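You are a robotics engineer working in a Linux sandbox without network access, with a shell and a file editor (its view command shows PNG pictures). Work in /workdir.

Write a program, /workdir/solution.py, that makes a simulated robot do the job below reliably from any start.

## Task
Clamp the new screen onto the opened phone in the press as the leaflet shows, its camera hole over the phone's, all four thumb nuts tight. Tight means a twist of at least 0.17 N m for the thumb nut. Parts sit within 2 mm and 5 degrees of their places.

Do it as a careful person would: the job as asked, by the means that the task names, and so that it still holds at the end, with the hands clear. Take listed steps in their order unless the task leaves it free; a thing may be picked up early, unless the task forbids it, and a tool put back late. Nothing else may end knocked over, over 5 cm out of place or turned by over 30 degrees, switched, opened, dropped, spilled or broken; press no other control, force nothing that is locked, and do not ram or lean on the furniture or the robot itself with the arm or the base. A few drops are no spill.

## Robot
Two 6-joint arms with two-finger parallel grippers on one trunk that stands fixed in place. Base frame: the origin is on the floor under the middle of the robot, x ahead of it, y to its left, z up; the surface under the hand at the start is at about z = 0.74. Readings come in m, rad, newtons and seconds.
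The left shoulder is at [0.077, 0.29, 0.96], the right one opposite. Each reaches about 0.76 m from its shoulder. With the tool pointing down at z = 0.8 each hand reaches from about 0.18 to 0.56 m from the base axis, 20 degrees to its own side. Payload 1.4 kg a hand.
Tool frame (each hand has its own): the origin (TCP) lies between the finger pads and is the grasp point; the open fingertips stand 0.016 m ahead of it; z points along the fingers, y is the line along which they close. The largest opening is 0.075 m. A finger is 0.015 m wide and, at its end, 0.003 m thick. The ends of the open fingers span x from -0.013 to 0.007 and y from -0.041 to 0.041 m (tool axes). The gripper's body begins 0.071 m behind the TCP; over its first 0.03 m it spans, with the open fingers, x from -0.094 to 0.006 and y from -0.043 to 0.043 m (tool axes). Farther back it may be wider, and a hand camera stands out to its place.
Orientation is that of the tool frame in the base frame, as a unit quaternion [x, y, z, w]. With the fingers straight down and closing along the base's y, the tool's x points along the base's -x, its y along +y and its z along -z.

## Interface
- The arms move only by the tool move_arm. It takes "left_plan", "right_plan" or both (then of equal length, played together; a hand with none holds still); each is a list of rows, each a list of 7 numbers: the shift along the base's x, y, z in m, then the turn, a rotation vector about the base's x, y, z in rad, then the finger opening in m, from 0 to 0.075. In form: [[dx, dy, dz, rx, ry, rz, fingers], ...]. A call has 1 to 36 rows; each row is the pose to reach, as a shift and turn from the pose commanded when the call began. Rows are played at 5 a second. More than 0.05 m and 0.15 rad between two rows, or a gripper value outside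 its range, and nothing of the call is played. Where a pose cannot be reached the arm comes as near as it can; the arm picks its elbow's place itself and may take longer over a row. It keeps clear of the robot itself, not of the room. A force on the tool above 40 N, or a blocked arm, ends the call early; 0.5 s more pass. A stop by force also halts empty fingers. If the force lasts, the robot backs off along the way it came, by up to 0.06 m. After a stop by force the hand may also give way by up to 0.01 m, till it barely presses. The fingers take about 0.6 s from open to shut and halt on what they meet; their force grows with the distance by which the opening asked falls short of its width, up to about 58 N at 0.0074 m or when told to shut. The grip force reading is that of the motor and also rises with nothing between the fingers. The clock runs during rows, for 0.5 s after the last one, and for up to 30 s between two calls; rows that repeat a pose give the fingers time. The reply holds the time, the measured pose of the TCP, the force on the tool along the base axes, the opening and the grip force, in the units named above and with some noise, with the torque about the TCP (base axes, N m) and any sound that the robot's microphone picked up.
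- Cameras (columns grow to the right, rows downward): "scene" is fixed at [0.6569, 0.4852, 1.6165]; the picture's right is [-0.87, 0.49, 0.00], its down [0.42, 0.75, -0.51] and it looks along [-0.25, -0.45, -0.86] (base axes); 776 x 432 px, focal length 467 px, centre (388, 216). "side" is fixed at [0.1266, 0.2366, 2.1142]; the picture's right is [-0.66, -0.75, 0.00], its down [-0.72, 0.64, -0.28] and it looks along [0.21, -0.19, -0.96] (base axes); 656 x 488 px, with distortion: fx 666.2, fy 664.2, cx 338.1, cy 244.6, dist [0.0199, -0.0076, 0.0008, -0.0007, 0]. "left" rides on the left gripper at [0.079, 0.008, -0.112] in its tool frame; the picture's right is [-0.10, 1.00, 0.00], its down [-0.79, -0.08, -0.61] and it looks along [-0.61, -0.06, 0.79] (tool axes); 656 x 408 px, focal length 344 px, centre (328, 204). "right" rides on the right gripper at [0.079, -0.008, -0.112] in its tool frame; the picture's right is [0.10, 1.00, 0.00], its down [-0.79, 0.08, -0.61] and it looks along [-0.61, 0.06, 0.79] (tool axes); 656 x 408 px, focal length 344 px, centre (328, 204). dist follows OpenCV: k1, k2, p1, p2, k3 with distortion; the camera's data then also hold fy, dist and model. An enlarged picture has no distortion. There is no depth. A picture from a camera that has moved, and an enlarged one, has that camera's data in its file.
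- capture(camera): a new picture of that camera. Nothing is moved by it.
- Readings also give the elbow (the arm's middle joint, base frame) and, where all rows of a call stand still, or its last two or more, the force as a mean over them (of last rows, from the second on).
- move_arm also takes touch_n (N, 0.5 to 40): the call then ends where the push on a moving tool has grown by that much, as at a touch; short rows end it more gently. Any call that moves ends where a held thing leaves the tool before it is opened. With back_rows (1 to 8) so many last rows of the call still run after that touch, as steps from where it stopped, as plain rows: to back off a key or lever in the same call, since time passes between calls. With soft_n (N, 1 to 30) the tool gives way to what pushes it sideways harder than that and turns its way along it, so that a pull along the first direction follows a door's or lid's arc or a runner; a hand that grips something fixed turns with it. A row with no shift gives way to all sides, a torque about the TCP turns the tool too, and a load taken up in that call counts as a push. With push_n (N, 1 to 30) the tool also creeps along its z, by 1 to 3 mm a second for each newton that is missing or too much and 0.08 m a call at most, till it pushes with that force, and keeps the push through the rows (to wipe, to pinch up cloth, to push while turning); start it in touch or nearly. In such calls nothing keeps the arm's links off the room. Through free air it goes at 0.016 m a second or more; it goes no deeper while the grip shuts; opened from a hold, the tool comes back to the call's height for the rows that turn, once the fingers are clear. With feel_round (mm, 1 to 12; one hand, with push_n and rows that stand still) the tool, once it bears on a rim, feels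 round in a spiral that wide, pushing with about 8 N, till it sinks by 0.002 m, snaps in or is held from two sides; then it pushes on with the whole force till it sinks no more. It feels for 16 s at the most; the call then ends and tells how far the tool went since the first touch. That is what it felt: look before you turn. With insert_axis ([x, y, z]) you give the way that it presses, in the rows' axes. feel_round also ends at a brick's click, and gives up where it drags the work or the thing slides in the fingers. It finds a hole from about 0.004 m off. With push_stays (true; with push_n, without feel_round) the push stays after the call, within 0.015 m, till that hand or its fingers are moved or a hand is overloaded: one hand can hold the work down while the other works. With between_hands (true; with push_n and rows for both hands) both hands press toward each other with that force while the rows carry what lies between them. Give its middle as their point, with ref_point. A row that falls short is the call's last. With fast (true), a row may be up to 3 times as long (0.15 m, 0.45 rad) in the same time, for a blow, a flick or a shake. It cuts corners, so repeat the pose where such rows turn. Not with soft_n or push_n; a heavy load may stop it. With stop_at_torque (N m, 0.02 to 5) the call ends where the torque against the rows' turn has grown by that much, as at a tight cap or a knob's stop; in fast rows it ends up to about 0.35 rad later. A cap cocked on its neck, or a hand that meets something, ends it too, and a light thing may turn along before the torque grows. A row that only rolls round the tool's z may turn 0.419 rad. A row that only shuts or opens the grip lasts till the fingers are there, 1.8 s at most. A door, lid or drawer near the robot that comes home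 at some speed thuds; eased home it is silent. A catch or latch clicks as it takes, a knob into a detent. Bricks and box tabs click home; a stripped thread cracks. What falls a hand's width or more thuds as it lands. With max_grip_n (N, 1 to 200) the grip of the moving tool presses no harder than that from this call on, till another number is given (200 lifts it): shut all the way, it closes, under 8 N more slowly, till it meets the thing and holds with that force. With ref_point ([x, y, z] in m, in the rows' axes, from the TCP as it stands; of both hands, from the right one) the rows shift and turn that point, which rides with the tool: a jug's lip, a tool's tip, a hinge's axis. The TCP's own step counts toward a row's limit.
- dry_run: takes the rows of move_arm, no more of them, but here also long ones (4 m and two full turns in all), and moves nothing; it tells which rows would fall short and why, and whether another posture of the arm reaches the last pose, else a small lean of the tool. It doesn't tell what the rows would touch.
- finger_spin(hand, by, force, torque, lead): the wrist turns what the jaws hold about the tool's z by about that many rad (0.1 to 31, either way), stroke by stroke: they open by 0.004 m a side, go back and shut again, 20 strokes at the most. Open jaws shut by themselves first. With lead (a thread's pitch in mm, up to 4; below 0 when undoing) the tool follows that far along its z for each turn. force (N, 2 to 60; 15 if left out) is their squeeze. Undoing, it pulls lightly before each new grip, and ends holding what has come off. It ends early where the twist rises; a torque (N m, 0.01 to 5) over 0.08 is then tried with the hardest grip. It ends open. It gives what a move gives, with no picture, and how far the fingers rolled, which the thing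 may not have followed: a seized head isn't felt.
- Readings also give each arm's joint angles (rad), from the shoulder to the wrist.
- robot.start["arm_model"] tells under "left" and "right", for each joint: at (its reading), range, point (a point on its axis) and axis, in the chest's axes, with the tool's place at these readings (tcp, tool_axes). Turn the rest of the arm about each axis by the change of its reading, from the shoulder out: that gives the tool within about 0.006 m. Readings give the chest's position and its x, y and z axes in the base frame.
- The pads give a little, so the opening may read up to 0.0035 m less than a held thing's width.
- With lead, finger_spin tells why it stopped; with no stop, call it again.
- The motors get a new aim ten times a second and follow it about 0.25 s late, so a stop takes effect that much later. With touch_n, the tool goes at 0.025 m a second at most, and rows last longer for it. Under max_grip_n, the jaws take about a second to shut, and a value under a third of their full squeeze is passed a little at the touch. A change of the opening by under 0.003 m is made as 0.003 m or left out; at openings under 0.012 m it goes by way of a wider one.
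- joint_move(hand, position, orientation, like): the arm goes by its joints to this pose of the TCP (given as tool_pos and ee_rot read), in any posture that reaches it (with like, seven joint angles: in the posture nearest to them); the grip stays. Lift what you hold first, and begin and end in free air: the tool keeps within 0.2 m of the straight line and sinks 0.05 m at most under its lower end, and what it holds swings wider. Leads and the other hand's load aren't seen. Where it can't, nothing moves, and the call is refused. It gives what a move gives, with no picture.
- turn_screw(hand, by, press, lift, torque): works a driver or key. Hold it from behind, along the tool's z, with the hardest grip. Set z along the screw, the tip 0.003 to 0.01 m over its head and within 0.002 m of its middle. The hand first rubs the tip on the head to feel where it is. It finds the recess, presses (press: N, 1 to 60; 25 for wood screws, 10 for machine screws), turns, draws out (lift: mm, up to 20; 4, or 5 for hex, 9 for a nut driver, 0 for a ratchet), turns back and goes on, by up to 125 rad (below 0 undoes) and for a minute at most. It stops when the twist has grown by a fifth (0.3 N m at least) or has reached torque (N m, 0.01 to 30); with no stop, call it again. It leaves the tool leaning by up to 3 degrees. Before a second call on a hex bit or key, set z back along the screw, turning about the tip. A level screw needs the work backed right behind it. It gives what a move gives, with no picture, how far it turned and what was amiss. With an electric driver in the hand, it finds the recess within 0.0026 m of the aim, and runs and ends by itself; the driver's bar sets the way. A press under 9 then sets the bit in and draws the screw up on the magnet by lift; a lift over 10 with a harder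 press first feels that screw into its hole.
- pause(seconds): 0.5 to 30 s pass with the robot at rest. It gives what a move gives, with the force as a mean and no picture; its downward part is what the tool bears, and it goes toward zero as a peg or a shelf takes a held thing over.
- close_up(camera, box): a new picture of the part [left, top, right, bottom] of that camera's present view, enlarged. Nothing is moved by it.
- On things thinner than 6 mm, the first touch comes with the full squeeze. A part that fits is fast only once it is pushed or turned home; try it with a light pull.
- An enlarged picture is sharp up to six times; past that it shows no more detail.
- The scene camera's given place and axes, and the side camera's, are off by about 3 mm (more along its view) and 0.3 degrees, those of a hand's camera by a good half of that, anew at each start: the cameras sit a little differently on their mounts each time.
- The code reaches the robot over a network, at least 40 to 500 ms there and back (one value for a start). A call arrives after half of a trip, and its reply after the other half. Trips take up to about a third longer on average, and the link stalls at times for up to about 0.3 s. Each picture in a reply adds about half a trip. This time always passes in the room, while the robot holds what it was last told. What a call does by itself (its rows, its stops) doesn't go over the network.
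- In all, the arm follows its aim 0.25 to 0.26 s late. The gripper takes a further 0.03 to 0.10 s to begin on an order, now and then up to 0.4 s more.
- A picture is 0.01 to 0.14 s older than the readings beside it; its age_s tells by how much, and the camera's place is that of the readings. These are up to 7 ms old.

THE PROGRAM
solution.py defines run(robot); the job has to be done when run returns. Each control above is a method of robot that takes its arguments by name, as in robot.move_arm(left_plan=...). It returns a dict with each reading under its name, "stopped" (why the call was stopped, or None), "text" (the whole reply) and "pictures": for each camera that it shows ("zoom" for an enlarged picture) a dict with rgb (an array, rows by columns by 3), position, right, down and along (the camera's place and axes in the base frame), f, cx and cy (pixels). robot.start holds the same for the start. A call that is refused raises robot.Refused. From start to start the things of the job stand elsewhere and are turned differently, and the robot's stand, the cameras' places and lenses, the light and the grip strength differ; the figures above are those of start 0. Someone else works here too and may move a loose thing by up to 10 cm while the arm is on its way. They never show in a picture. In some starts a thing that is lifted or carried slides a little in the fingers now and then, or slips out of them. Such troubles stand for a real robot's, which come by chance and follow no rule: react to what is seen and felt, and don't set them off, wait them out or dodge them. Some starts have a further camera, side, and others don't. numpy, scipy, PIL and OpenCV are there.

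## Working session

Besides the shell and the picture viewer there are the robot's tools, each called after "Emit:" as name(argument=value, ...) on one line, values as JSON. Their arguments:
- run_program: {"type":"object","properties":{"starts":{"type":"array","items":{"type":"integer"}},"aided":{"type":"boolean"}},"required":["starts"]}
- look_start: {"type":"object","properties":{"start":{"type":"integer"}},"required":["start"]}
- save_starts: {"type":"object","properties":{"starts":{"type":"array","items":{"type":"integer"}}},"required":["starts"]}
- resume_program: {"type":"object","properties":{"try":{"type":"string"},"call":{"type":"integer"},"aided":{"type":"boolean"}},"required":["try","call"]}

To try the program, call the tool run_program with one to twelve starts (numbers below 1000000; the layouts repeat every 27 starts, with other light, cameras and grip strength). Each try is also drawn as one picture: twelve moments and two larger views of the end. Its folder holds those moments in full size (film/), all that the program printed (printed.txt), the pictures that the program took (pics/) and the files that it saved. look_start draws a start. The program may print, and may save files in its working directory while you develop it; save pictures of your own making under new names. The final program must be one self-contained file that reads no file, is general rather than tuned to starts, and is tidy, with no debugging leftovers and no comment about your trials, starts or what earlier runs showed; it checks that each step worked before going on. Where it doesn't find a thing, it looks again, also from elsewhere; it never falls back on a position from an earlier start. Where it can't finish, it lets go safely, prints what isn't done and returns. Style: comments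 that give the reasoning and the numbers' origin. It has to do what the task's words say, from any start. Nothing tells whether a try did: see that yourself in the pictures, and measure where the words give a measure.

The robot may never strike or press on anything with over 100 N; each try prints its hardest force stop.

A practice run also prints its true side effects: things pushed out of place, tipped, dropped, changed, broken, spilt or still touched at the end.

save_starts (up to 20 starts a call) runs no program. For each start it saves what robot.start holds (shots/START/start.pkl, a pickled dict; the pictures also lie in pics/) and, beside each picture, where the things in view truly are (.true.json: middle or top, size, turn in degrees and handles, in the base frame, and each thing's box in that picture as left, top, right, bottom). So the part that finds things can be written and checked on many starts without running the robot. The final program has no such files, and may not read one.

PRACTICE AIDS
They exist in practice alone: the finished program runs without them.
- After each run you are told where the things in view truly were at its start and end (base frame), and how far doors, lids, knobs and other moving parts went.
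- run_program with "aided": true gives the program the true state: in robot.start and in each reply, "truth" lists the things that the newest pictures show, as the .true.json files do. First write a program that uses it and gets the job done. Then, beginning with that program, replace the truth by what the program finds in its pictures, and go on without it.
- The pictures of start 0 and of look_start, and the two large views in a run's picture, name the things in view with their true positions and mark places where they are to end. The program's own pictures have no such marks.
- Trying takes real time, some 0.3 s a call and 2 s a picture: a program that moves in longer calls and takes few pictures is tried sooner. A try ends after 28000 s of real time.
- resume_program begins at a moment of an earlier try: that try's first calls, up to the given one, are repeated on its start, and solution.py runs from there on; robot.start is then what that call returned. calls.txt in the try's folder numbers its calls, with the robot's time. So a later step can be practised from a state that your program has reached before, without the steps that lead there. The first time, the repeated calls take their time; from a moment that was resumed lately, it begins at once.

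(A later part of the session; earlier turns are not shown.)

```bash
cd /workdir && cat src/c_vision.py
```

```text
# --------------------------------------------------------------------------------------------------- vision

class Body:
    """Solids with a pose.  If `doubt` is given, fit() may move it that far from `prior`."""

    def __init__(self, solids, pose, doubt=None):
        self.solids = solids
        self.expect(pose, doubt)

    def expect(self, pose, doubt=None):
        self.pose, self.prior, self.doubt = pose, pose, doubt


class Rider:
    """Solids that move with another body, as the fingers do with the hand."""
    doubt = None

    def __init__(self, solids, carrier, offset=Pose()):
        self.solids, self.carrier, self.offset = solids, carrier, offset

    @property
    def pose(self):
        return self.carrier.pose @ self.offset


def given_pose(picture):
    """The camera's pose as the robot tells it; the axes come rounded and are made square again."""
    u, _, vt = np.linalg.svd(np.array([picture['right'], picture['down'], picture['along']], float).T)
    return Pose(picture['position'], u @ vt)


class View:
    """A picture from a camera that sits at `lens` on the body `mount`."""

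    def __init__(self, picture, mount, lens=Pose()):
        self.rgb = np.ascontiguousarray(picture['rgb'], np.float32)
        self.size = np.array(self.rgb.shape[1::-1])
        self.f = float(picture['f'])
        self.centre = np.array([picture['cx'], picture['cy']]) - .5       # pixel k covers k to k + 1
        self.mount, self.lens = mount, lens

    @property
    def pose(self):
        return self.mount.pose @ self.lens

    def project(self, points):
        local = self.pose.inv()(points)
        depth = np.maximum(local[..., 2], 1e-3)
        return local[..., :2] / depth[..., None] * self.f + self.centre, depth

    def rays(self, pixels):
        xy = (np.asarray(pixels) - self.centre) / self.f
        return np.concatenate([xy, np.ones_like(xy[..., :1])], -1) @ self.pose.R.T

    def slopes(self, points, directions, pivot):
        """How far the points' pixels move along `directions` for a small change of pose about `pivot`."""
        pixels, depth = self.project(points)
        slope = np.c_[directions * self.f, ((self.centre - pixels) * directions).sum(1)] / depth[:, None]
        slope = slope @ self.pose.R.T
        return np.c_[slope, np.cross(points - pivot, slope)]

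    def levelled(self, low, high, z, pixel):
        """The picture as if the camera looked straight down: there a thing looks the same wherever it lies."""
        eye = self.pose.p
        f = (eye[2] - z) / pixel
        size = np.ceil((np.array(high) - low) / pixel).astype(int)
        picture = {'rgb': np.zeros((size[1], size[0], 3)), 'f': f,
                   'cx': (eye[0] - low[0]) / pixel, 'cy': (high[1] - eye[1]) / pixel}
        level = View(picture, Body([], Pose(eye, np.diag([1., -1, -1]))))
        source, depth = self.project(eye + level.rays(np.dstack(np.meshgrid(*map(np.arange, size)))))
        blur = max(0.4 * pixel * self.f / (np.median(depth) * (eye[2] - z)), 0.1)
        level.rgb = cv2.remap(cv2.GaussianBlur(self.rgb, (0, 0), blur), source.astype(np.float32), None,
                              cv2.INTER_LINEAR, borderMode=cv2.BORDER_REPLICATE)
        return level


class Outline:
    """Points on the outlines of some bodies that a view should show, with their outward normals."""

    def __init__(self, view, bodies, hiding=(), spacing=4.0):
        self.view, self.bodies = view, bodies
        self.keep(np.concatenate([self.trace(b, s, spacing) for b, body in enumerate(bodies)
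                                  for s, solid in enumerate(body.solids) if solid.cue is not None]))
        pixels, depth = view.project(self.points())
        self.keep(self.table[(depth > .02) & (pixels > 2).all(1) & (pixels < view.size - 3).all(1)])
        self.keep(self.table[self.unhidden(list(bodies) + list(hiding))])

    def keep(self, table):
        self.table, self.local, self.weight = table, table[:, :3], table[:, 5]
        self.normal = table[:, 3:5] / np.maximum(np.linalg.norm(table[:, 3:5], axis=1, keepdims=True), 1e-12)
        self.body, self.solid, self.cue = table[:, 6:9].T.astype(int)

    def trace(self, b, s, spacing):
        """A solid's outline consists of the edges between a face turned toward the camera and one turned away."""
        pose, solid, eye = self.bodies[b].pose, self.bodies[b].solids[s], self.view.pose
        origin = pose.inv()(eye.p)
        front = solid.edge_faces[..., :3] @ origin + solid.edge_faces[..., 3] > 0
        first, second = (solid.edges[front[:, 0] != front[:, 1]] - origin).transpose(1, 0, 2)
        normal = np.cross(first, second)
        normal *= -np.sign(normal @ (solid.centre - origin))[:, None]
        seen_length = np.arctan2(np.linalg.norm(normal, axis=1), (first * second).sum(1)) * self.view.f
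        run = np.r_[0, np.cumsum(seen_length)]
        along = np.arange(min(spacing, run[-1]) / 2, run[-1], spacing)
        k = np.searchsorted(run, along, side='right') - 1
        points = origin + first[k] + ((along - run[k]) / seen_length[k])[:, None] * (second - first)[k]
        return np.c_[points, normal[k] @ pose.R.T @ eye.R[:, :2], np.tile([solid.weight, b, s, solid.cue], (len(k), 1))]

    def unhidden(self, bodies):
        """False for points behind or within 3 px of something nearer, or in front of something of the same colour."""
        eye = self.view.pose.p
        pixels, depth = self.view.project(self.points())
        rays = [self.view.rays(pixels + aside * self.normal) for aside in (.3, 3)]
        unit = rays[0] / np.linalg.norm(rays[0], axis=1, keepdims=True)
        shown = np.ones(len(depth), bool)
        for b, body in enumerate(bodies):
            pose = body.pose
            origin, own = pose.inv()(eye), self.body == b
            # A ray 3 px beside a point may meet the face that the point lies on somewhat earlier.
            limit = depth - .7 * MM - 12 * depth / self.view.f * own
            for s, solid in enumerate(body.solids):
                if not solid.opaque:
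                    continue
                toward = pose(solid.centre) - eye
                near = shown & (toward @ toward - (unit @ toward) ** 2 < (1.2 * solid.radius) ** 2)
                near &= ~(own & (self.solid == s))
                if near.any():
                    entry = np.minimum(*(solid.entry(origin, ray[near] @ pose.R) for ray in rays))
                    shown[near] = (entry >= limit[near]) & ~((self.cue[near] == solid.cue) & np.isfinite(entry))
        return shown

    def points(self):
        points = np.zeros_like(self.local)
        for b, body in enumerate(self.bodies):
            points[self.body == b] = body.pose(self.local[self.body == b])
        return points

    def scan(self, reach):
        """Notes the colour steps within `reach` px across the outline: where they are and how well they suit."""
        self.start = self.view.project(self.points())[0]
        steps = np.arange(-reach, reach + 1)
        self.place = self.score = np.zeros((len(self.start), len(steps)))
        if not len(self.start):
            return
        lines = self.start[:, None] + np.arange(-reach - 2, reach + 3)[:, None] * self.normal[:, None]
        tangent = self.normal[:, None, ::-1] * [1, -1]
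        colour = np.mean([cv2.remap(self.view.rgb, (lines + k * tangent).astype(np.float32), None, cv2.INTER_LINEAR,
                                    borderMode=cv2.BORDER_REPLICATE) for k in (-1.3, 0, 1.3)], 0)

        def at(values, offset):
            return values[:, 2 + offset:2 + offset + len(steps)]

        log = np.log(colour + 12)           # the offset keeps the grain in black from counting as steps
        step = (at(log, -1) + at(log, -2) - at(log, 1) - at(log, 2)) / 2
        score = np.linalg.norm(step, axis=2) / .35
        for k, cue in enumerate(CUES.values()):
            if cue is not None:
                score[self.cue == k] = step[self.cue == k] @ cue
        before, here, after = (np.linalg.norm(at(colour, k + 1) - at(colour, k - 1), axis=2) for k in (-1, 0, 1))
        peak = (here >= before) & (here > after) & (here > 4)
        self.place = steps + peak * .5 * (before - after) / np.minimum(before - 2 * here + after, -1e-6)
        self.score = peak * np.tanh(np.maximum(score, 0))

    def match(self, width):
        """Each point's distance to its likeliest edge, and the trust in that edge (0 to 1)."""
        pixels = self.view.project(self.points())[0]
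        gap = self.place - ((pixels - self.start) * self.normal).sum(1)[:, None]
        trust = self.score / (1 + (gap / width) ** 2) ** 2
        best = np.arange(len(gap)), trust.argmax(1)
        return gap[best], trust[best]


def support(outlines, bodies, width=2.0):
    """The share of the bodies' outlines that has a suitable edge; a few points alone count for little."""
    found = total = 0
    for outline in outlines:
        chosen = np.array([body in bodies for body in outline.bodies])[outline.body]
        found += outline.weight[chosen] @ outline.match(width)[1][chosen]
        total += outline.weight[chosen].sum()
    return found / (total + 6)


def fit(views, bodies, hiding=(), widths=(6, 3, 1.5), spacing=4.0):
    """Moves the doubtful bodies and cameras till the outlines lie on the pictures' edges (Gauss-Newton).

    Each of `widths` is one round, in which edges much farther off than that many pixels are ignored."""
    free = [body for body in dict.fromkeys(list(bodies) + [view.mount for view in views]) if body.doubt is not None]
    slots = {body: slice(6 * i, 6 * i + 6) for i, body in enumerate(free)}
    for width in widths:
        outlines = [Outline(view, bodies, hiding, spacing) for view in views]
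        for outline in outlines:
            outline.scan(int(2.5 * width) + 2)
        for _ in range(5 if free else 0):
            normal, pull = np.zeros((6 * len(free),) * 2), np.zeros(6 * len(free))
            for body, slot in slots.items():
                normal[slot, slot] = np.linalg.inv(body.doubt @ body.doubt.T)
                pull[slot] = normal[slot, slot] @ body.prior.minus(body.pose)
            for outline in outlines:
                view, points = outline.view, outline.points()
                gap, trust = outline.match(width)
                slopes = np.zeros((len(gap), len(pull)))
                for b, body in enumerate(bodies):
                    if body in slots:
                        own = outline.body == b
                        slopes[own, slots[body]] = view.slopes(points[own], outline.normal[own], body.pose.p)
                if view.mount in slots:
                    slopes[:, slots[view.mount]] = -view.slopes(points, outline.normal, view.mount.pose.p)
                weighted = slopes.T * (trust * outline.weight / (width ** 2 + 1))
                normal += weighted @ slopes
                pull += weighted @ gap
            covariance = np.linalg.inv(normal)
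            for body, slot in slots.items():
                body.pose, body.covariance = body.pose.moved(covariance[slot] @ pull), covariance[slot, slot]
    return outlines


class EdgeMaps(dict):
    """For each cue and each of 16 directions: how much every pixel of a shrunk view looks like such an edge."""

    def __init__(self, view, scale, border):
        small = cv2.resize(view.rgb, None, fx=scale, fy=scale, interpolation=cv2.INTER_AREA)
        self.log, self.scale, self.border = np.log(cv2.GaussianBlur(small, (0, 0), .6) + 12), scale, border

    def __missing__(self, key):
        cue = list(CUES.values())[key[0]]
        channel = self.log @ np.float32(CUES['light'] if cue is None else cue)
        gx, gy = cv2.Sobel(channel, -1, 1, 0), cv2.Sobel(channel, -1, 0, 1)
        size = np.hypot(gx, gy) + 1e-6
        strength = np.tanh(size / 3.5)          # Sobel gives about 3.5 for a soft step of 1
        for k, angle in enumerate(np.float32(np.arange(16) * np.pi / 8)):
            facing = -(gx * np.cos(angle) + gy * np.sin(angle)) / size
            like = strength * np.square(np.square(facing if cue is None else np.maximum(facing, 0)))
            like = cv2.blur(cv2.dilate(like, np.ones((2, 2))), (2, 2), anchor=(0, 0))
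            self[key[0], k] = np.pad(like, self.border)
        return self[key]

    def votes(self, outline, pixels, reach):
        """The outline's mean likeness when drawn at `pixels`, for every shift up to `reach` (x, y)."""
        rx, ry = reach
        total = np.zeros((2 * ry + 1, 2 * rx + 1), np.float32)
        places = np.rint((pixels + .5) * self.scale - .5).astype(int) + self.border
        bins = np.rint(np.arctan2(outline.normal[:, 1], outline.normal[:, 0]) / (np.pi / 8)).astype(int) % 16
        for (x, y), k, cue, weight in zip(places, bins, outline.cue, outline.weight):
            part = self[cue, k][max(y - ry, 0):y + ry + 1, max(x - rx, 0):x + rx + 1]
            if part.shape == total.shape:
                cv2.scaleAdd(part, weight, total, total)
        return total / outline.weight.sum()


def seek(view, mover, bodies, hiding=(), scale=.5, draws=200):
    """Finds `mover`, which is the one body or else the view's mount, from farther off than fit() can.

    Poses drawn from its doubt are slid over the shrunk picture, and the best few are fitted."""
    outline = Outline(view, bodies, hiding)
    if len(outline.table) < 8:
        return
    outline.keep(outline.table[::len(outline.table) // 130 + 1])
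    home, shapes, shifts = view.project(outline.points())[0], [], []
    for draw in np.random.default_rng(0).normal(size=(draws, 6)) * np.linspace(0, 1.4, draws)[:, None] ** .5:
        mover.pose = mover.prior.moved(mover.doubt @ draw)
        pixels = view.project(outline.points())[0]
        shifts.append((pixels - home).mean(0))
        shapes.append(pixels - shifts[-1])
    reach = np.clip(np.ceil(3 * np.std(shifts, 0) * scale).astype(int) + 2, 3, 40)
    maps, guesses = EdgeMaps(view, scale, 2 * reach.max()), []
    for pixels in shapes:
        _, best, _, where = cv2.minMaxLoc(maps.votes(outline, pixels, reach))
        guesses.append((best, pixels + (where - reach) / scale))
    tried, results, movable = [], [], list(dict.fromkeys([mover] + list(bodies)))
    for _, targets in sorted(guesses, key=lambda guess: -guess[0])[:draws // 4]:
        if len(tried) < 5 and all(np.abs(targets - other).mean() * scale > 1.2 for other in tried):
            tried.append(targets)
            for body in movable:
                body.pose = body.prior
            drag(mover, outline, targets)
            fitted = fit([view], bodies, hiding, (2 / scale, 1 / scale), 3 / scale)
            results.append((support(fitted, bodies, 1 / scale), [body.pose for body in movable]))
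    for body, pose in zip(movable, max(results, key=lambda result: result[0])[1]):
        body.pose = pose


def drag(mover, outline, targets):
    """Gives `mover` the likeliest pose that brings the outline's points near the target pixels."""
    view, stiffness = outline.view, np.linalg.inv(mover.doubt @ mover.doubt.T)
    for _ in range(3):
        points = outline.points()
        slopes = np.vstack([view.slopes(points, np.tile(axis, (len(points), 1)), mover.pose.p) for axis in np.eye(2)])
        slopes *= -1 if mover is view.mount else 1
        gaps = (targets - view.project(points)[0]).T.ravel()
        weighted = slopes.T * 10 / len(points)
        pull = weighted @ gaps + stiffness @ mover.prior.minus(mover.pose)
        mover.pose = mover.pose.moved(np.linalg.solve(weighted @ slopes + stiffness, pull))


def sweep(view, solids, low, high, z, period, count, pixel=2 * MM):
    """The likeliest poses of a thing that lies flat at height z between the corners `low` and `high`.

    It looks the same after a turn by `period`."""
    size = max(np.linalg.norm(solid.points[:, :2], axis=1).max() for solid in solids)
    middle, reach = (np.array(low) + high) / 2, np.ceil((np.array(high) - low) / 2 / pixel).astype(int)
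    level = view.levelled(np.array(low) - 1.3 * size, np.array(high) + 1.3 * size, z + 8 * MM, pixel)
    maps, found = EdgeMaps(level, 1, 4), []
    for yaw in np.arange(0, period + 1e-9, 2.5 * pixel / size):       # the far corner moves 2.5 px a step
        outline = Outline(level, [Body(solids, flat(*middle, z, yaw))], spacing=np.clip(size / pixel / 10, 1, 5))
        votes = maps.votes(outline, level.project(outline.points())[0], reach)
        for _ in range(count if period == 0 else 2):
            _, best, _, where = cv2.minMaxLoc(votes)
            found.append((best, flat(*middle + (where - reach) * [pixel, -pixel], z, yaw)))
            cv2.circle(votes, where, int(12 * MM / pixel), 0, -1)
    poses = []
    for _, pose in sorted(found, key=lambda entry: -entry[0]):
        if len(poses) < count and all(np.linalg.norm(pose.p - other.p) > 8 * MM
                                      or abs(wrap(pose.yaw - other.yaw, period + 1e-9)) > 12 * DEG for other in poses):
            poses.append(pose)
    return poses
```

```bash
cd /workdir && cat src/d_arm.py src/e_bench.py
```

```text
# ----------------------------------------------------------------------------------------------------- arms

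# The links as robot.start["arm_model"] gives them.  The joints are counted here as: swing about the vertical,
# upper arm from the vertical, elbow, wrist pitch, wrist yaw, roll.
SHOULDER, SHOULDER_AHEAD = np.array([.06, .30, 0]), .02      # from the chest; the right one is mirrored
UPPER_ARM, FOREARM, FOREARM_BEND, WRIST = .264, np.hypot(.245, .06), np.arctan2(.06, .245), .074
HAND = np.array([.044, 0, .1663])                            # from the wrist's yaw axis to the TCP, tool axes
DOWN = np.diag([-1., 1, -1])                                 # fingers straight down, closing along y
# The elbow is straight at 0.24 rad; near there a millimetre of reach takes a large turn, so it stays bent.
LOWEST = np.array([-1.5, -1.5, .50, -1.53, -1.53, -2.05])
HIGHEST = np.array([1.5, 2.0, 3.0, 1.53, 1.53, 2.05])
# How far each joint stays behind its aim because of friction, in rad (for the swing, with its play).  The
# elbow's sign makes it work with the shoulder, so that a shake goes mostly up and down.
FRICTION = np.array([7, 18, -11, 9, 9, 9]) * 1e-3
WIDE_OPEN = 75 * MM
FINGERTIP, HALF_TIP = 15 * MM, 6 * MM                        # the tip's flat end: how far ahead, half its width


def leaning(yaw, lean):
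    """Tool axes with the fingers leaning from straight down toward the heading `yaw`."""
    return turn([0, 0, yaw]) @ turn([0, -lean, 0]) @ DOWN


def fingers(opening, cue=None):
    """The two fingers, each as its tip and its root, as measured in the hand cameras' pictures."""
    # Cross-sections: z, then x of the front and back edge, then the thickness at the front and back edge.
    sections = [(14.8, -5.7, 5.9, 2.2, 2.8), (-10, -25.6, 5.3, 3, 7.7), (-60, -66, 11, 6, 28)]
    return [Solid([(x, side * (opening / MM / 2 + y), z) for z, front, back, thin, thick in sections[k:k + 2]
                   for x, y in [(front, 0), (front, thin), (back, 0), (back, thick)]], cue=None if k else cue)
            for side in (1, -1) for k in (0, 1)]


GRIPPER_BODY = [slab(106, 128, -100, -58, at=(-41, 0))]
HAND_CAMERA = [slab(32, 42, -136, -104, at=(85, 0))]


class Arm:
    """One arm.  Poses that it is given are true ones; it learns from its camera how they differ from its readings."""

    def __init__(self, robot, hand):
        self.robot, self.hand, self.side = robot, hand, 1 if hand == 'left' else -1
        self.base = np.array(robot.start['chest position']) + SHOULDER * [1, self.side, 1]
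        self.note(robot.start)
        self.aim, self.opening = self.read, WIDE_OPEN
        self.given_lens = self.lens = self.read.inv() @ given_pose(robot.start['pictures'][hand])
        self.sightings, self.latest = [], np.zeros(6)
        self.load = self.grip = None        # the thing in the fingers, and its pose in the tool's frame

    def note(self, reply):
        self.read = Pose(reply[self.hand + '_tool_pos'], Rotation.from_quat(reply[self.hand + '_ee_rot']).as_matrix())
        self.width = reply[self.hand + '_gripper_width']
        self.force, self.torque = np.array(reply[self.hand + '_ft_force']), np.array(reply[self.hand + '_ft_torque'])

    # Kinematics, in terms of the readings.

    def joints(self, p, R):
        """The joint angles for one or many tool poses; out of reach, the elbow comes out straight."""
        x, y, z = np.moveaxis(p - R @ HAND - self.base, -1, 0)
        swing, axes = np.arctan2(y, x), R @ DOWN
        ahead = np.cos(swing) * axes[..., 0, 2] + np.sin(swing) * axes[..., 1, 2]
        across = np.cos(swing)[..., None] * axes[..., 1, :] - np.sin(swing)[..., None] * axes[..., 0, :]
        pitch = np.arctan2(ahead, axes[..., 2, 2])
        r, h = np.hypot(x, y) - SHOULDER_AHEAD + WRIST * np.sin(pitch), z + WRIST * np.cos(pitch)
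        bend = np.arccos(np.clip((r * r + h * h - UPPER_ARM ** 2 - FOREARM ** 2) / (2 * UPPER_ARM * FOREARM), -1, 1))
        upper = np.arctan2(r, h) - np.arctan2(FOREARM * np.sin(bend), UPPER_ARM + FOREARM * np.cos(bend))
        return np.stack([swing, upper, bend + FOREARM_BEND, pitch + np.pi - upper - bend - FOREARM_BEND,
                         -np.arcsin(np.clip(across[..., 2], -1, 1)), np.arctan2(across[..., 0], across[..., 1])], -1)

    def pose_at(self, joints):
        swing, upper, elbow, wrist, yaw, roll = joints
        fore, pitch = upper + elbow - FOREARM_BEND, upper + elbow + wrist - np.pi
        r = SHOULDER_AHEAD + UPPER_ARM * np.sin(upper) + FOREARM * np.sin(fore) - WRIST * np.sin(pitch)
        h = UPPER_ARM * np.cos(upper) + FOREARM * np.cos(fore) - WRIST * np.cos(pitch)
        R = turn([0, 0, swing]) @ turn([0, pitch, 0]) @ turn([yaw, 0, 0]) @ turn([0, 0, roll]) @ DOWN
        return Pose(self.base + [r * np.cos(swing), r * np.sin(swing), h] + R @ HAND, R)

    def slack(self, p, R):
        """How far (rad) the nearest joint is from its limit; below zero where the pose cannot be reached."""
        joints = self.joints(p, R)
        return np.minimum(joints - LOWEST, HIGHEST - joints).min(-1)

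    # The difference between the true pose and the reading.

    def error(self, read):
        """Its expected value and covariance at this reading, by Gaussian-process regression on the sightings."""
        def kernel(a, b):
            # One part is fixed in the room (it includes the scene camera's error, up to 20 mm on the table),
            # one turns with the tool, and one changes with the posture.  Together: "some mm and 2 to 6 degrees".
            room, posture = spread(np.array([9, 9, 4]), 1.5), spread(3.5, 1.0)
            return (room @ room + spread(3, 1.8, a[1]) @ spread(3, 1.8, b[1]).T
                    + posture @ posture * np.exp(-np.sum((a[0] - b[0]) ** 2) / (2 * .7 ** 2)))

        here = self.joints(read.p, read.R), read.R
        known = sorted(self.sightings, key=lambda sighting: np.linalg.norm(sighting[0] - here[0]))[:8]
        if not known:
            return np.zeros(6), kernel(here, here)
        links = np.hstack([kernel(here, sighting) for sighting in known])
        among = np.block([[kernel(a, b) + (a[3] if a is b else 0) for b in known] for a in known])
        gain = np.linalg.solve(among, links.T).T
        return gain @ np.concatenate([sighting[2] for sighting in known]), kernel(here, here) - gain @ links.T

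    def learn(self, read, true, covariance):
        """Keeps a sighting of the true pose; it replaces older ones from nearly the same posture."""
        joints, error = self.joints(read.p, read.R), true.minus(read)
        self.sightings = [old for old in self.sightings if np.linalg.norm(old[0] - joints) > .08]
        self.sightings.append((joints, read.R, error, 4 * covariance + spread(.7, .15) ** 2))
        self.latest = error - self.error(read)[0]

    @property
    def pose(self):
        return self.read.moved(self.error(self.read)[0] + self.latest)

    def reading_for(self, pose):
        read = pose
        for _ in range(2):
            read = pose.moved(-self.error(read)[0] - self.latest)
        return read

    def reaches(self, pose):
        read = self.reading_for(pose)
        return self.slack(read.p, read.R) > 0

    # Motion.

    def play(self, aims, openings=None, **options):
        """Plays aims (in terms of the readings) as rows, in as many calls as that takes."""
        openings = openings or [self.opening] * len(aims)
        for k in range(0, len(aims), 36):
            rows = [[*map(float, aim.minus(self.aim)), float(opening)]
                    for aim, opening in zip(aims[k:k + 36], openings[k:k + 36])]
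            reply = self.robot.move_arm(**{self.hand + '_plan': rows}, **options)
            self.note(reply)
            self.aim, self.opening = aims[k + len(rows) - 1], rows[-1][6]
            if reply['stopped']:
                self.aim = self.read        # after a stop the robot holds the pose that it got to
                raise Trouble(f'the {self.hand} arm stopped: {reply["stopped"]}')

    def route(self, start, end, step):
        """Aims that turn the joints evenly, at most `step` and 0.12 rad apart (a row may have 0.15)."""
        first, last = self.joints(start.p, start.R), self.joints(end.p, end.R)
        for count in range(1, 400):
            aims = [start] + [self.pose_at(first + (last - first) * k / count) for k in range(1, count + 1)]
            changes = np.array([b.minus(a) for a, b in zip(aims, aims[1:])])
            if np.linalg.norm(changes[:, :3], axis=1).max() <= step and np.linalg.norm(changes[:, 3:], axis=1).max() <= .12:
                break
        return aims[1:]

    def shaken(self, aims, sizes):
        """The aims with every joint rocked to and fro by `sizes` times its friction, 0.4 s each way.

        Rocked by its friction, a joint follows its aim without lag; as the rocking dies away, it comes to rest
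        within about half a millimetre instead of up to ten."""
        return [self.pose_at(self.joints(aim.p, aim.R) + FRICTION * size * (-1) ** k)
                for k, (aim, size) in enumerate(zip(aims, sizes)) for _ in range(2)]

    def go(self, *poses, step=.04):
        """Moves briskly through free air."""
        aims = [self.aim]
        for pose in poses:
            aims += self.route(aims[-1], self.reading_for(pose), step)
        self.play(aims[1:] + aims[-1:])

    def creep(self, *poses, step=3 * MM, shake=1.4, free=True):
        """Moves exactly and comes to rest.  In `free` air the place of rest shows what the aim really was."""
        aims = [self.aim]
        for pose in poses:
            aims += self.route(aims[-1], self.reading_for(pose), step)
        fading = list(np.linspace(shake, .4, 8)) + [0]
        self.play(self.shaken(aims[1:] + aims[-1:] * len(fading), [1] * (len(aims) - 1) + fading))
        if free:
            self.aim = self.aim.moved(.8 * self.read.minus(self.aim))

    def set_fingers(self, opening, force=None):
        self.play([self.aim] * 3, [opening] * 3, **({'max_grip_n': force} if force else {}))

    def park(self):
        """Folds the arm away to its own side, where it hides nothing from a camera above the table."""
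        heading = self.side * 45 * DEG
        rest = Pose([self.base[0] + .15 * np.cos(heading), self.base[1] + .15 * np.sin(heading), TABLE + .16], leaning(heading, 0))
        if np.linalg.norm(self.aim.p - rest.p) > .02:
            self.play(self.route(self.aim, rest, .04) + [rest])


# ------------------------------------------------------------------------------------------------ the bench

# The turn after which each thing looks the same (0: any turn).
PERIOD = {'bed': np.pi, 'pad': np.pi, 'plate': np.pi, 'phone': 2 * np.pi, 'screen': 2 * np.pi, 'nut': 0,
          'parts tray': np.pi, 'phone tray': 2 * np.pi}
WORK_AREA = (.20, -.55), (.74, .55)       # the part of the table that the arms can work on
SEEN = .40                                # the share of an outline that has to show; chance gives under 0.3


class Thing(Body):
    def __init__(self, kind, pose):
        super().__init__(MODELS[kind], pose)
        self.kind, self.in_press = kind, kind == 'bed'

    def loosen(self, shift, angle):
        """Lets fit() move the thing that far (mm, degrees) on its support."""
        if self.kind == 'bed':              # it is fixed to the table, and all else is measured from it
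            return self.expect(self.pose)
        # Trays and nuts stand flat; the flat parts may lie on an edge or on each other.
        rise, tilt = (.3, .1) if self.kind in ('nut', 'parts tray', 'phone tray') else (.7 * shift, angle)
        yaw = .01 if self.kind == 'nut' else angle
        self.expect(self.pose, spread(np.array([shift, shift, rise]), np.array([tilt, tilt, yaw])))


class Bench:
    """What is known of the things on the table, and the ways of looking at them."""

    def __init__(self, robot):
        self.robot, self.things = robot, []
        self.arms = [Arm(robot, 'left'), Arm(robot, 'right')]
        picture = robot.start['pictures']['scene']
        self.camera = Body([], given_pose(picture))
        self.overview = View(picture, self.camera)

    def all(self, kind):
        return [thing for thing in self.things if thing.kind == kind]

    def resting(self):
        return [thing for thing in self.things if all(thing is not arm.load for arm in self.arms)]

    # The scene camera.

    def enlarge(self, centre, radius):
        """An enlarged scene picture of what lies within `radius` of `centre`."""
        view = self.overview
        ring = np.array(centre) + radius * np.array([[np.cos(a), np.sin(a), 0] for a in np.arange(8) * np.pi / 4])
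        pixels = view.project(np.vstack([ring, ring + [0, 0, .03]]))[0]
        half = view.size / 2 * np.clip((np.ptp(pixels, axis=0) / view.size).max(), 1 / 6, 1)
        middle = np.clip((pixels.min(0) + pixels.max(0)) / 2, half, view.size - half)
        box = [float(edge) for edge in (*(middle - half), *(middle + half))]
        return View(self.robot.close_up(camera='scene', box=box)['pictures']['zoom'], self.camera)

    def floor(self, point):
        """The height of the mat or the tray's floor at a point."""
        inside = any(tray.solids[0].distance(tray.pose.inv()([[*point[:2], TABLE + 5 * MM]]))[0] < 0
                     for tray in self.all('parts tray') + self.all('phone tray'))
        return TABLE + 4 * MM * inside

    def judge(self, view, kind, pose):
        """Fits a thing that may be at `pose`; returns how well it shows, and the thing."""
        on_table = kind in ('bed', 'parts tray', 'phone tray')
        thing = Thing(kind, flat(*pose.p[:2], TABLE if on_table else self.floor(pose.p), pose.yaw))
        sight = pose.p - view.pose.p
        if kind == 'screen':                # it may lie on the phone or the rest, so its height is open
            thing.pose = pose
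        thing.pose.p[:2] = pose.p[:2] + (thing.pose.p - pose.p)[2] * sight[:2] / sight[2]
        rise, tilt = (6, 4) if kind == 'screen' else (.2, .1) if on_table or kind == 'nut' else (1.5, 1)
        thing.expect(thing.pose, spread(np.array([4, 4, rise]), np.array([tilt, tilt, .01 if kind == 'nut' else 3])))
        pixel = np.linalg.norm(sight) / view.f
        others = [other for other in self.resting() if 'tray' not in other.kind]
        seek(view, thing, [thing], others, min(pixel / (1.2 * MM), 1), 60)
        return support(fit([view], [thing], others, (3, 1.5)), [thing]), thing

    def find(self, kind, count=1):
        """Searches the work area for things of a kind and adds them, checking each guess in an enlarged picture."""
        z = TABLE + {'screen': 11, 'bed': 0, 'parts tray': 0, 'phone tray': 0}.get(kind, 4) * MM
        radius = max(solid.radius for solid in MODELS[kind]) + .02
        for guess in sweep(self.overview, MODELS[kind], *WORK_AREA, z, PERIOD[kind], count + 3):
            if len(self.all(kind)) < count and all(np.linalg.norm(guess.p - t.pose.p) > .02 for t in self.all(kind)):
                view = self.enlarge(guess.p, radius)
                turns = (0, np.pi) if PERIOD[kind] > np.pi else (0, np.pi / 2) if kind == 'parts tray' else (0,)
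                shown, thing = max((self.judge(view, kind, guess @ flat(0, 0, 0, yaw)) for yaw in turns), key=lambda r: r[0])
                if shown > SEEN:
                    self.things.append(thing)
        return len(self.all(kind)) >= count

    def survey(self):
        for arm in self.arms:
            arm.park()
        self.overview = View(self.robot.capture(camera='scene')['pictures']['scene'], self.camera)
        self.things = []
        for kind in ('bed', 'parts tray', 'phone tray', 'screen', 'phone', 'pad', 'plate', 'nut'):
            self.find(kind, 4 if kind == 'nut' else 1)
        self.bed = self.all('bed')[0]
        self.bed.expect(flat(*self.bed.pose.p[:2], TABLE, wrap(self.bed.pose.yaw, np.pi)))

    # The hand cameras.

    def hand_picture(self, arm, near):
        # This box holds the fingertips and all that lies before them, enlarged 1.6 times.
        if near:
            return self.robot.close_up(camera=arm.hand, box=[123, 0, 533, 255])['pictures']['zoom']
        return self.robot.capture(camera=arm.hand)['pictures'][arm.hand]

    def calibrate(self, arm):
        """Measures where the hand's camera sits, which is told only to 2 mm, from the fingertips in its picture."""
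        picture = self.robot.close_up(camera=arm.hand, box=[164, 90, 492, 294])['pictures']['zoom']
        camera = Body([], arm.given_lens, spread(2.5, .15))
        view, tips = View(picture, camera), Body(fingers(WIDE_OPEN, 'dark'), Pose())
        seek(view, camera, [tips], draws=60)
        shown = support(fit([view], [tips], (), (3, 1.5, 1.5), 2), [tips])
        if shown > SEEN:
            arm.lens = camera.pose
        return shown > SEEN

    def look(self, arm, near=True):
        """Takes a picture from the hand and fits the held part, the hand itself and the things around it."""
        picture = self.hand_picture(arm, near)
        read = given_pose(picture) @ arm.given_lens.inv()
        error, covariance = arm.error(read)
        hand = Body([], read.moved(error))
        view = View(picture, hand, arm.lens)
        hiding = [Rider(fingers(arm.width) + GRIPPER_BODY, hand)]
        shown = {}
        if arm.load:
            # The fingers fix the part sideways; it can slide between them and pivot about their line.
            arm.load.expect(hand.pose @ arm.grip, spread(np.array([2.5, .6, 2.5]), np.array([1, 3, 1]), hand.pose.R))
            seek(view, arm.load, [arm.load], hiding, .4, 100)
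            shown[arm.load] = support(fit([view], [arm.load], hiding, (3, 1.5, 1.5)), [arm.load])
            arm.grip = hand.pose.inv() @ arm.load.pose
            hiding.append(Rider(arm.load.solids, hand, arm.grip))
        hand.expect(hand.pose, np.linalg.cholesky(covariance + spread(1.5, .4) ** 2))
        things = [thing for thing in self.resting() if np.linalg.norm(thing.pose.p - hand.pose.p) < .40]
        for thing in things:
            thing.loosen(1.5, .7)
        seek(view, hand, things, hiding, .35 if near else .5)
        outlines = fit([view], things, hiding, (4, 2, 1.5))
        shown.update({thing: support(outlines, [thing]) for thing in things})
        if support(outlines, things) > SEEN:
            arm.learn(read, hand.pose, hand.covariance)
        if arm.load:
            arm.load.pose = hand.pose @ arm.grip
        arm.read = read
        return shown
```

```bash
cd /workdir && cat dev/build.sh dev/debug.py dev/x1.py dev/lib.py dev/tools.py dev/mont.py; cat runs/016_start7/printed.txt
```

```text
#!/bin/bash
# build.sh [experiment.py]: with an argument, a development build with hooks
cd /workdir
if [ -z "$1" ]; then cat src/[a-z]_*.py > solution.py; else cat src/[a-z]_*.py dev/debug.py "$1" > solution.py; fi
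python3 -m py_compile solution.py

# ======== development hooks ========
import time as _time, os as _os
_T0=_time.time(); _count=[0]; _robot=[None]; _truth=[[]]; _clock=[0]
SAVE=True
def log(*a): print('[%4.0f|%3d|%4.0fs]'%(_time.time()-_T0,_count[0],_clock[0]),*a,flush=True)
class Spy:
    def __init__(s,r): s._r=r; s.start=r.start; s.Refused=r.Refused
    def __getattr__(s,n):
        f=getattr(s._r,n)
        def g(**k):
            _count[0]+=1; rep=f(**k)
            if 'truth' in rep and rep['truth']: _truth[0]=rep['truth']
            _clock[0]=rep.get('time_s',_clock[0])
            if n=='move_arm':
                extra=[l for l in rep['text'].split('\n') if l.strip() and not l.startswith(('left_','right_','chest','time_s')) and 'joints allow' not in l]
                if rep['stopped'] or any(w in ' '.join(extra) for w in('sound','reach','short','heard')): log('   reply:',rep['stopped'],extra)
            return rep
        return g
_last=[None]
_fit=fit
def fit(views,bodies,hiding=(),widths=(6,3,1.5),spacing=4.0):
    o=_fit(views,bodies,hiding,widths,spacing)
    if spacing<=4: _last.append(o); del _last[:-3]
    return o
def _save(name,outs):
    if not SAVE: return
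    im=outs[0].view.rgb[...,::-1].astype(np.uint8).copy()
    for o in outs:
        gap,like=o.match(2); px=o.view.project(o.points())[0]
        for p,l in zip(px,like): cv2.circle(im,tuple(int(v) for v in np.round(p*16)),14,(0,int(255*min(1,1.5*l)),int(255*max(0,1-1.5*l))),-1,cv2.LINE_AA,4)
    cv2.imwrite('v%03d_%s.jpg'%(_count[0],name),im)
def mm(v): return '('+' '.join('%.1f'%(x*1000) for x in v)+')'
def dg(v): return '('+' '.join('%.1f'%(x/DEG) for x in v)+')'
def d6(v): return mm(v[:3])+dg(v[3:])
def pp(P): return mm(P.p-[0,0,TABLE])+'y%.1f t%.1f'%(P.yaw/DEG,P.tilt/DEG)
_judge=Bench.judge
def judge(s,view,kind,pose):
    r=_judge(s,view,kind,pose); log('judge',kind,'%.2f'%r[0],pp(r[1].pose)); _save('j_'+kind.replace(' ','')+'%.0f'%(100*r[0]),_last[-1]); return r
Bench.judge=judge
_cal=Bench.calibrate
def calibrate(s,arm):
    r=_cal(s,arm); log('calibrate',arm.hand,r,d6(arm.lens.minus(arm.given_lens))); _save('cal',_last[-1]); return r
Bench.calibrate=calibrate
_look=Bench.look
def look(s,arm,*a,**k):
    before=arm.pose; g0=arm.grip; t=_time.time()
    r=_look(s,arm,*a,**k)
    outs=[o[0] for o in _last if o and o[0].view is _last[-1][0].view]
    log('look',arm.hand[0],'surprise',d6(arm.pose.minus(before)),'err',d6(arm.pose.minus(arm.read)),' '.join('%s:%.2f'%(th.kind[:5],v) for th,v in r.items() if v>0),('grip '+d6(arm.grip.minus(g0)) if arm.load and g0 else ''),'%.1fs'%(_time.time()-t))
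    _save('look',outs); return r
Bench.look=look
def tr(name): return [(t['centre'],t['yaw']+90,t['tilt'],t['foot_top_z']) for t in _truth[0] if name in t['name']]
def grasp_pose(lean, along, tip):
    return Pose([along - 10*MM*np.sin(lean), 0, tip + FINGERTIP*np.cos(lean) + HALF_TIP*abs(np.sin(lean))], leaning(0, lean))
def vantage(tool):
    v=tool@Pose([.015,0,-.11]); v.p[2]=max(v.p[2],TABLE+.12); return v
def run(robot):
    B=Bench(Spy(robot)); B.survey()
    for a in B.arms: B.calibrate(a)
    for arm in B.arms:
        for lean in np.arange(6,50,2)*DEG:
            G=B.bed.pose@Pose([0,0,.04])@grasp_pose(lean,0,0); H=G.raised(.03)
            if arm.slack(H.p,H.R)>.2: break
        log(arm.hand,'lean',lean/DEG)
        V=vantage(G); arm.go(V); B.look(arm,False); B.look(arm)
        arm.go(G.raised(.03)); B.look(arm)
        rng=np.random.default_rng(1)
        for k in range(10):
            goal=G.raised(.01).moved(np.r_[rng.normal(size=3)*.002,0,0,rng.normal()*.01]) if k%3==0 else goal
            arm.creep(goal); log('   read miss',d6(arm.pose.minus(goal))); B.look(arm); log('   true miss',d6(arm.pose.minus(goal)))
        arm.go(V); arm.park()
import glob as _g
for _f in sorted(_g.glob('/workdir/src/[a-z]_*.py'))+['/workdir/dev/tools.py']: exec(compile(open(_f).read(),_f,'exec'))
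import json,pickle,time,glob
np.set_printoptions(precision=2,suppress=True,linewidth=200)
def draw(outlines, scale=1, width=2):
    T = []
    for o in outlines:
        im = cv2.resize(o.view.rgb[..., ::-1].astype(np.uint8), None, fx=scale, fy=scale, interpolation=cv2.INTER_CUBIC)
        gap, like = o.match(width); px=o.view.project(o.points())[0]
        for p, l in zip(px, like):
            cv2.circle(im, tuple(int(v) for v in np.round(((p + .5) * scale - .5) * 16)), 12, (0, int(255 * min(1, 1.5 * l)), int(255 * max(0, 1 - 1.5 * l))), -1, cv2.LINE_AA, 4)
        T.append(im)
    return T
def grid(T, cols=2, out='/workdir/dev/m.png'):
    h, w = max(t.shape[0] for t in T), max(t.shape[1] for t in T)
    T = [cv2.copyMakeBorder(t, 0, h - t.shape[0], 0, w - t.shape[1], cv2.BORDER_CONSTANT) for t in T]
    while len(T) % cols: T.append(T[0] * 0)
    cv2.imwrite(out, np.vstack([np.hstack(T[i:i + cols]) for i in range(0, len(T), cols)]))
def load(path):
    d = json.load(open(path[:-4] + '.json')); d['rgb'] = cv2.imread(path)[..., ::-1]; return d
NAMES={'bed':'press bed','pad':'press pad','plate':'press plate','phone':'opened phone','screen':'rimmed','nut':'nut'}
def true_poses(T,kind):
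    out=[]
    for t in T:
        k=[k for k,n in NAMES.items() if n in t['name']]
        if 'tray' in t['name']: k=['parts tray' if t['size'][1]>.21 else 'phone tray']
        if k==[kind]:
            p=flat(*t['centre'][:2],t['foot_top_z'][0],(t['yaw']+90)*DEG); p.true_tilt=t['tilt']; p.top=t['foot_top_z'][1]
            if all(np.linalg.norm(p.p-o.p)>.01 for o in out): out.append(p)
    return out
def all_truth(s):
    T=[]
    for f in glob.glob(f'/workdir/shots/{s}/pics/*.true.json'): T+=json.load(open(f))['things']
    return T
import sys, cv2, numpy as np
out=sys.argv[1]; cols=int(sys.argv[2]); fs=sys.argv[3:]
ims=[cv2.imread(f) for f in fs]
h=max(i.shape[0] for i in ims); w=max(i.shape[1] for i in ims)
T=[]
for f,i in zip(fs,ims):
    c=np.zeros((h,w,3),np.uint8); c[:i.shape[0],:i.shape[1]]=i
    cv2.putText(c,f.split('/')[-1][:-4],(4,14),0,0.45,(0,255,255),1); T.append(c)
while len(T)%cols: T.append(T[0]*0)
cv2.imwrite(out,np.vstack([np.hstack(T[i:i+cols]) for i in range(0,len(T),cols)]))
[   2|  1|   3s]    reply: None ["left hand out of reach, approached as far as the arm can: row 14 (row 14: the arm would meet the robot's body; short by 0.006 m and 0.017 rad)"]
[   3|  2|   6s]    reply: None ["right hand out of reach, approached as far as the arm can: row 9 (row 9: the arm would meet the robot's body; short by 0.005 m and 0.017 rad)"]
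[   6|  4|   6s] judge bed 0.65 (503.5 -8.4 -0.0)y-0.0 t0.0
[   8|  5|   6s] judge parts tray 0.52 (486.8 -209.6 0.0)y176.9 t0.0
[   8|  5|   6s] judge parts tray 0.35 (489.7 -206.9 0.0)y-93.1 t0.0
[  10|  6|   6s] judge phone tray 0.42 (510.2 212.4 -0.0)y-174.8 t0.0
[  10|  6|   6s] judge phone tray 0.46 (509.7 213.6 -0.0)y4.9 t0.0
[  12|  7|   6s] judge screen 0.94 (467.7 179.9 13.2)y-40.4 t1.1
[  12|  7|   6s] judge screen 0.78 (467.7 179.9 13.1)y139.5 t1.6
[  14|  8|   6s] judge phone 0.83 (513.9 167.9 4.0)y4.8 t0.2
[  14|  8|   6s] judge phone 0.65 (513.8 167.9 4.0)y-175.1 t0.1
[  15|  9|   6s] judge pad 0.90 (507.6 -282.0 4.7)y176.9 t0.3
[  16| 10|   6s] judge plate 0.85 (513.5 -174.4 3.9)y176.8 t0.4
[  17| 11|   6s] judge nut 0.75 (412.0 -126.8 4.0)y-0.0 t0.0
[  17| 12|   6s] judge nut 0.76 (409.2 -179.0 4.0)y-0.0 t0.0
[  18| 13|   6s] judge nut 0.75 (406.4 -231.2 4.0)y-0.0 t0.0
[  19| 14|   6s] judge nut 0.76 (403.6 -283.3 4.0)y-0.0 t0.0
[  19| 15|   6s] calibrate left True (1.5 0.7 -4.9)(0.1 -0.0 -0.0)
[  20| 16|   6s] calibrate right True (-1.3 1.4 2.2)(0.0 0.0 -0.0)
[  20| 16|   6s] left lean 20.0
[  24| 18|  16s] look l surprise (-6.9 0.2 -2.4)(0.3 -1.2 -0.1) err (-6.5 0.6 -2.6)(0.2 -1.3 -0.0) bed:0.67 parts:0.59 phone:0.66 scree:0.87 phone:0.79 pad:0.67 plate:0.77  1.5s
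[  25| 19|  16s] look l surprise (0.0 -0.2 0.1)(0.1 0.1 0.0) err (-6.5 0.3 -2.4)(0.4 -1.3 -0.0) bed:0.67 parts:0.58 phone:0.55 scree:0.79 phone:0.75 plate:0.75  1.1s
[  27| 21|  19s] look l surprise (-1.2 -0.3 0.3)(0.1 -0.1 -0.1) err (-7.1 0.1 -2.2)(0.4 -1.4 -0.2) bed:0.67 parts:0.53 phone:0.57 plate:0.73  1.0s
[  30| 22|  26s]    read miss (6.6 -3.0 6.6)(0.1 -0.3 -0.9)
[  31| 23|  26s] look l surprise (0.3 1.2 0.3)(-0.0 0.1 0.2) err (-6.6 1.5 -2.1)(0.3 -1.4 -0.0) bed:0.67 parts:0.55 phone:0.50 plate:0.77  1.3s
[  31| 23|  26s]    true miss (6.9 -1.8 6.9)(0.1 -0.2 -0.7)
[  34| 24|  32s]    read miss (0.2 0.8 -7.5)(0.4 0.4 -0.1)
[  36| 25|  32s] look l surprise (-0.3 0.2 -0.0)(0.1 0.1 -0.0) err (-6.9 1.6 -2.7)(0.4 -1.3 -0.0) bed:0.66 parts:0.50 phone:0.49 plate:0.77  1.5s
[  36| 25|  32s]    true miss (-0.1 1.0 -7.5)(0.4 0.5 -0.1)
[  41| 26|  38s]    read miss (0.3 0.4 1.4)(0.1 -0.0 -0.2)
[  42| 27|  38s] look l surprise (-0.3 -0.1 0.1)(-0.0 0.1 0.0) err (-6.5 1.6 -2.7)(0.4 -1.3 -0.1) bed:0.66 parts:0.56 phone:0.51 plate:0.79  1.5s
[  42| 27|  38s]    true miss (-0.0 0.4 1.5)(0.1 0.0 -0.1)
[  46| 28|  43s]    read miss (-1.5 0.9 -0.5)(0.0 0.3 0.0)
[  47| 29|  43s] look l surprise (-0.2 0.1 0.4)(-0.0 0.1 -0.0) err (-6.4 1.8 -2.6)(0.4 -1.3 -0.0) bed:0.65 parts:0.53 phone:0.52 plate:0.78  1.4s
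[  47| 29|  43s]    true miss (-1.7 1.0 -0.1)(0.0 0.4 -0.0)
[  50| 30|  48s]    read miss (2.6 -1.4 4.4)(-0.4 -0.4 0.2)
[  51| 31|  48s] look l surprise (-0.7 -1.1 0.4)(0.0 -0.0 -0.1) err (-6.9 1.4 -2.4)(0.4 -1.3 -0.1) bed:0.65 parts:0.54 phone:0.51 plate:0.77  1.1s
[  51| 31|  48s]    true miss (2.0 -2.5 4.7)(-0.4 -0.4 0.1)
[  54| 32|  53s]    read miss (-2.1 0.5 -4.7)(0.2 0.3 -0.1)
[  55| 33|  53s] look l surprise (0.0 0.3 0.1)(0.1 0.1 0.1) err (-6.4 2.1 -2.7)(0.4 -1.2 -0.0) bed:0.66 parts:0.52 phone:0.51 plate:0.77  1.4s
[  55| 33|  53s]    true miss (-2.1 0.8 -4.6)(0.3 0.4 -0.0)
[  57| 34|  59s]    read miss (1.1 -1.0 0.8)(-0.1 -0.4 -0.2)
[  59| 35|  59s] look l surprise (-0.7 -1.2 0.5)(-0.0 -0.0 -0.1) err (-6.8 1.3 -2.8)(0.4 -1.3 -0.0) bed:0.65 parts:0.52 phone:0.51 plate:0.79  1.4s
[  59| 35|  59s]    true miss (0.4 -2.2 1.3)(-0.1 -0.4 -0.2)
[  62| 36|  64s]    read miss (-0.6 1.2 0.3)(0.3 0.2 0.2)
[  63| 37|  64s] look l surprise (0.1 0.1 1.2)(-0.0 0.0 -0.0) err (-6.8 1.9 -2.4)(0.4 -1.3 -0.0) bed:0.65 parts:0.52 phone:0.53 plate:0.78  1.2s
[  63| 37|  64s]    true miss (-0.4 1.3 1.5)(0.2 0.2 0.2)
[  67| 38|  69s]    read miss (0.4 -1.0 3.7)(-0.4 -0.1 -0.1)
[  68| 39|  69s] look l surprise (-0.1 -0.4 0.6)(0.0 -0.0 0.1) err (-6.6 1.6 -2.3)(0.4 -1.4 -0.0) bed:0.66 parts:0.53 phone:0.50 plate:0.79  1.1s
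[  68| 39|  69s]    true miss (0.3 -1.4 4.3)(-0.3 -0.1 -0.0)
[  72| 40|  74s]    read miss (-0.6 2.1 -3.1)(0.4 0.4 -0.0)
[  74| 41|  74s] look l surprise (-0.4 -0.2 -0.2)(0.1 0.2 -0.0) err (-6.8 1.4 -2.5)(0.4 -1.3 -0.1) bed:0.65 parts:0.52 phone:0.52 plate:0.78  1.5s
[  74| 41|  74s]    true miss (-1.0 1.9 -3.2)(0.5 0.6 -0.0)
[  79| 43|  80s]    reply: None ["left hand out of reach, approached as far as the arm can: row 20 (row 20: the arm would meet the robot's body; short by 0.005 m and 0.0 rad)"]
[  79| 43|  80s] right lean 16.0
[  84| 45|  85s] look r surprise (-5.4 -8.9 -6.0)(-2.3 2.8 0.7) err (-6.0 -8.8 -6.2)(-2.2 2.8 0.7) bed:0.69 parts:0.45 phone:0.68 scree:0.88 phone:0.82 pad:0.75 plate:0.80  1.3s
[  85| 46|  85s] look r surprise (0.3 -0.3 -0.1)(0.1 0.1 -0.0) err (-5.6 -9.0 -6.3)(-2.2 2.9 0.7) bed:0.72 parts:0.47 phone:0.61 scree:0.78 phone:0.79 plate:0.84  1.4s
[  87| 48|  87s] look r surprise (-1.3 0.4 -0.9)(-0.1 0.0 0.2) err (-7.1 -8.4 -7.1)(-2.2 2.9 0.8) bed:0.66 parts:0.49 phone:0.58 phone:0.30 plate:0.68  1.0s
[  91| 49|  95s]    read miss (2.8 -0.6 -6.7)(-0.7 0.8 0.9)
[  92| 50|  95s] look r surprise (1.0 -1.9 -0.5)(-0.1 0.0 -0.2) err (-6.7 -10.5 -8.1)(-2.2 3.0 0.7) bed:0.67 parts:0.50 phone:0.55 plate:0.75  1.2s
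[  92| 50|  95s]    true miss (3.8 -2.5 -7.2)(-0.8 0.8 0.7)
[  96| 51| 100s]    read miss (1.6 1.4 3.9)(0.1 -0.4 0.1)
[  98| 52| 100s] look r surprise (0.8 0.1 0.2)(-0.0 0.0 -0.0) err (-6.3 -10.4 -8.0)(-2.2 3.0 0.7) bed:0.65 parts:0.49 phone:0.60 plate:0.72  1.4s
[  98| 52| 100s]    true miss (2.4 1.5 4.1)(0.1 -0.3 0.1)
[ 101| 53| 106s]    read miss (-0.7 0.2 3.1)(0.1 -0.0 0.0)
[ 102| 54| 106s] look r surprise (0.4 0.6 0.3)(-0.0 0.1 -0.0) err (-6.4 -9.9 -7.8)(-2.2 3.0 0.7) bed:0.66 parts:0.50 phone:0.60 plate:0.72  1.4s
[ 102| 54| 106s]    true miss (-0.3 0.8 3.4)(0.1 0.1 -0.0)
[ 106| 55| 111s]    read miss (-1.5 -1.3 -4.3)(-0.4 0.2 -0.0)
[ 107| 56| 111s] look r surprise (0.4 0.3 0.3)(0.0 0.1 0.0) err (-6.4 -9.7 -7.8)(-2.2 3.0 0.7) bed:0.66 parts:0.48 phone:0.52 plate:0.77  1.1s
[ 107| 56| 111s]    true miss (-1.0 -1.0 -3.9)(-0.4 0.2 0.0)
[ 111| 57| 116s]    read miss (0.7 0.5 1.9)(0.2 -0.1 -0.1)
[ 112| 58| 116s] look r surprise (0.3 0.4 0.3)(-0.1 -0.0 0.1) err (-6.4 -9.4 -7.9)(-2.2 3.0 0.7) bed:0.67 parts:0.50 phone:0.58 plate:0.75  1.3s
[ 112| 58| 116s]    true miss (1.0 0.9 2.2)(0.1 -0.1 0.0)
[ 115| 59| 121s]    read miss (0.9 0.5 2.3)(0.0 0.1 0.3)
[ 116| 60| 121s] look r surprise (-0.1 0.3 0.2)(0.0 0.0 -0.0) err (-7.0 -9.3 -8.1)(-2.2 3.0 0.8) bed:0.67 parts:0.49 phone:0.56 phone:0.04 plate:0.75  1.0s
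[ 116| 60| 121s]    true miss (0.9 0.8 2.5)(0.0 0.1 0.3)
[ 119| 61| 126s]    read miss (-0.4 1.2 -2.5)(0.2 -0.1 -0.0)
[ 120| 62| 126s] look r surprise (1.1 -0.6 0.6)(-0.1 -0.0 -0.1) err (-6.2 -9.7 -7.6)(-2.2 2.9 0.7) bed:0.66 parts:0.50 phone:0.58 plate:0.75  1.3s
[ 120| 62| 126s]    true miss (0.7 0.6 -1.8)(0.1 -0.1 -0.1)
[ 122| 63| 131s]    read miss (0.9 -0.9 1.6)(-0.1 -0.1 0.1)
[ 123| 64| 131s] look r surprise (0.2 0.5 0.5)(-0.1 0.0 -0.0) err (-6.4 -9.1 -7.7)(-2.2 2.9 0.8) bed:0.67 parts:0.51 phone:0.53 plate:0.74  1.0s
[ 123| 64| 131s]    true miss (1.1 -0.4 2.1)(-0.2 -0.1 0.1)
[ 126| 65| 136s]    read miss (-0.1 -0.1 -0.5)(0.1 -0.1 -0.3)
[ 127| 66| 136s] look r surprise (0.9 -1.1 -0.0)(-0.1 0.1 -0.1) err (-6.3 -9.9 -7.7)(-2.2 3.0 0.6) bed:0.68 parts:0.47 phone:0.58 plate:0.74  1.3s
[ 127| 66| 136s]    true miss (0.8 -1.2 -0.5)(-0.0 0.0 -0.4)
[ 130| 67| 141s]    read miss (-0.3 0.3 4.0)(0.2 -0.0 -0.1)
[ 131| 68| 141s] look r surprise (1.3 -0.4 1.3)(-0.1 -0.1 -0.0) err (-5.6 -10.5 -7.4)(-2.3 2.9 0.6) bed:0.68 parts:0.49 phone:0.60 plate:0.73  1.0s
[ 131| 68| 141s]    true miss (1.0 -0.1 5.3)(0.1 -0.1 -0.1)
[ 135| 70| 148s]    reply: None ["right hand out of reach, approached as far as the arm can: row 20 (row 20: the arm would meet the robot's body; short by 0.004 m and 0.0 rad)"]
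```

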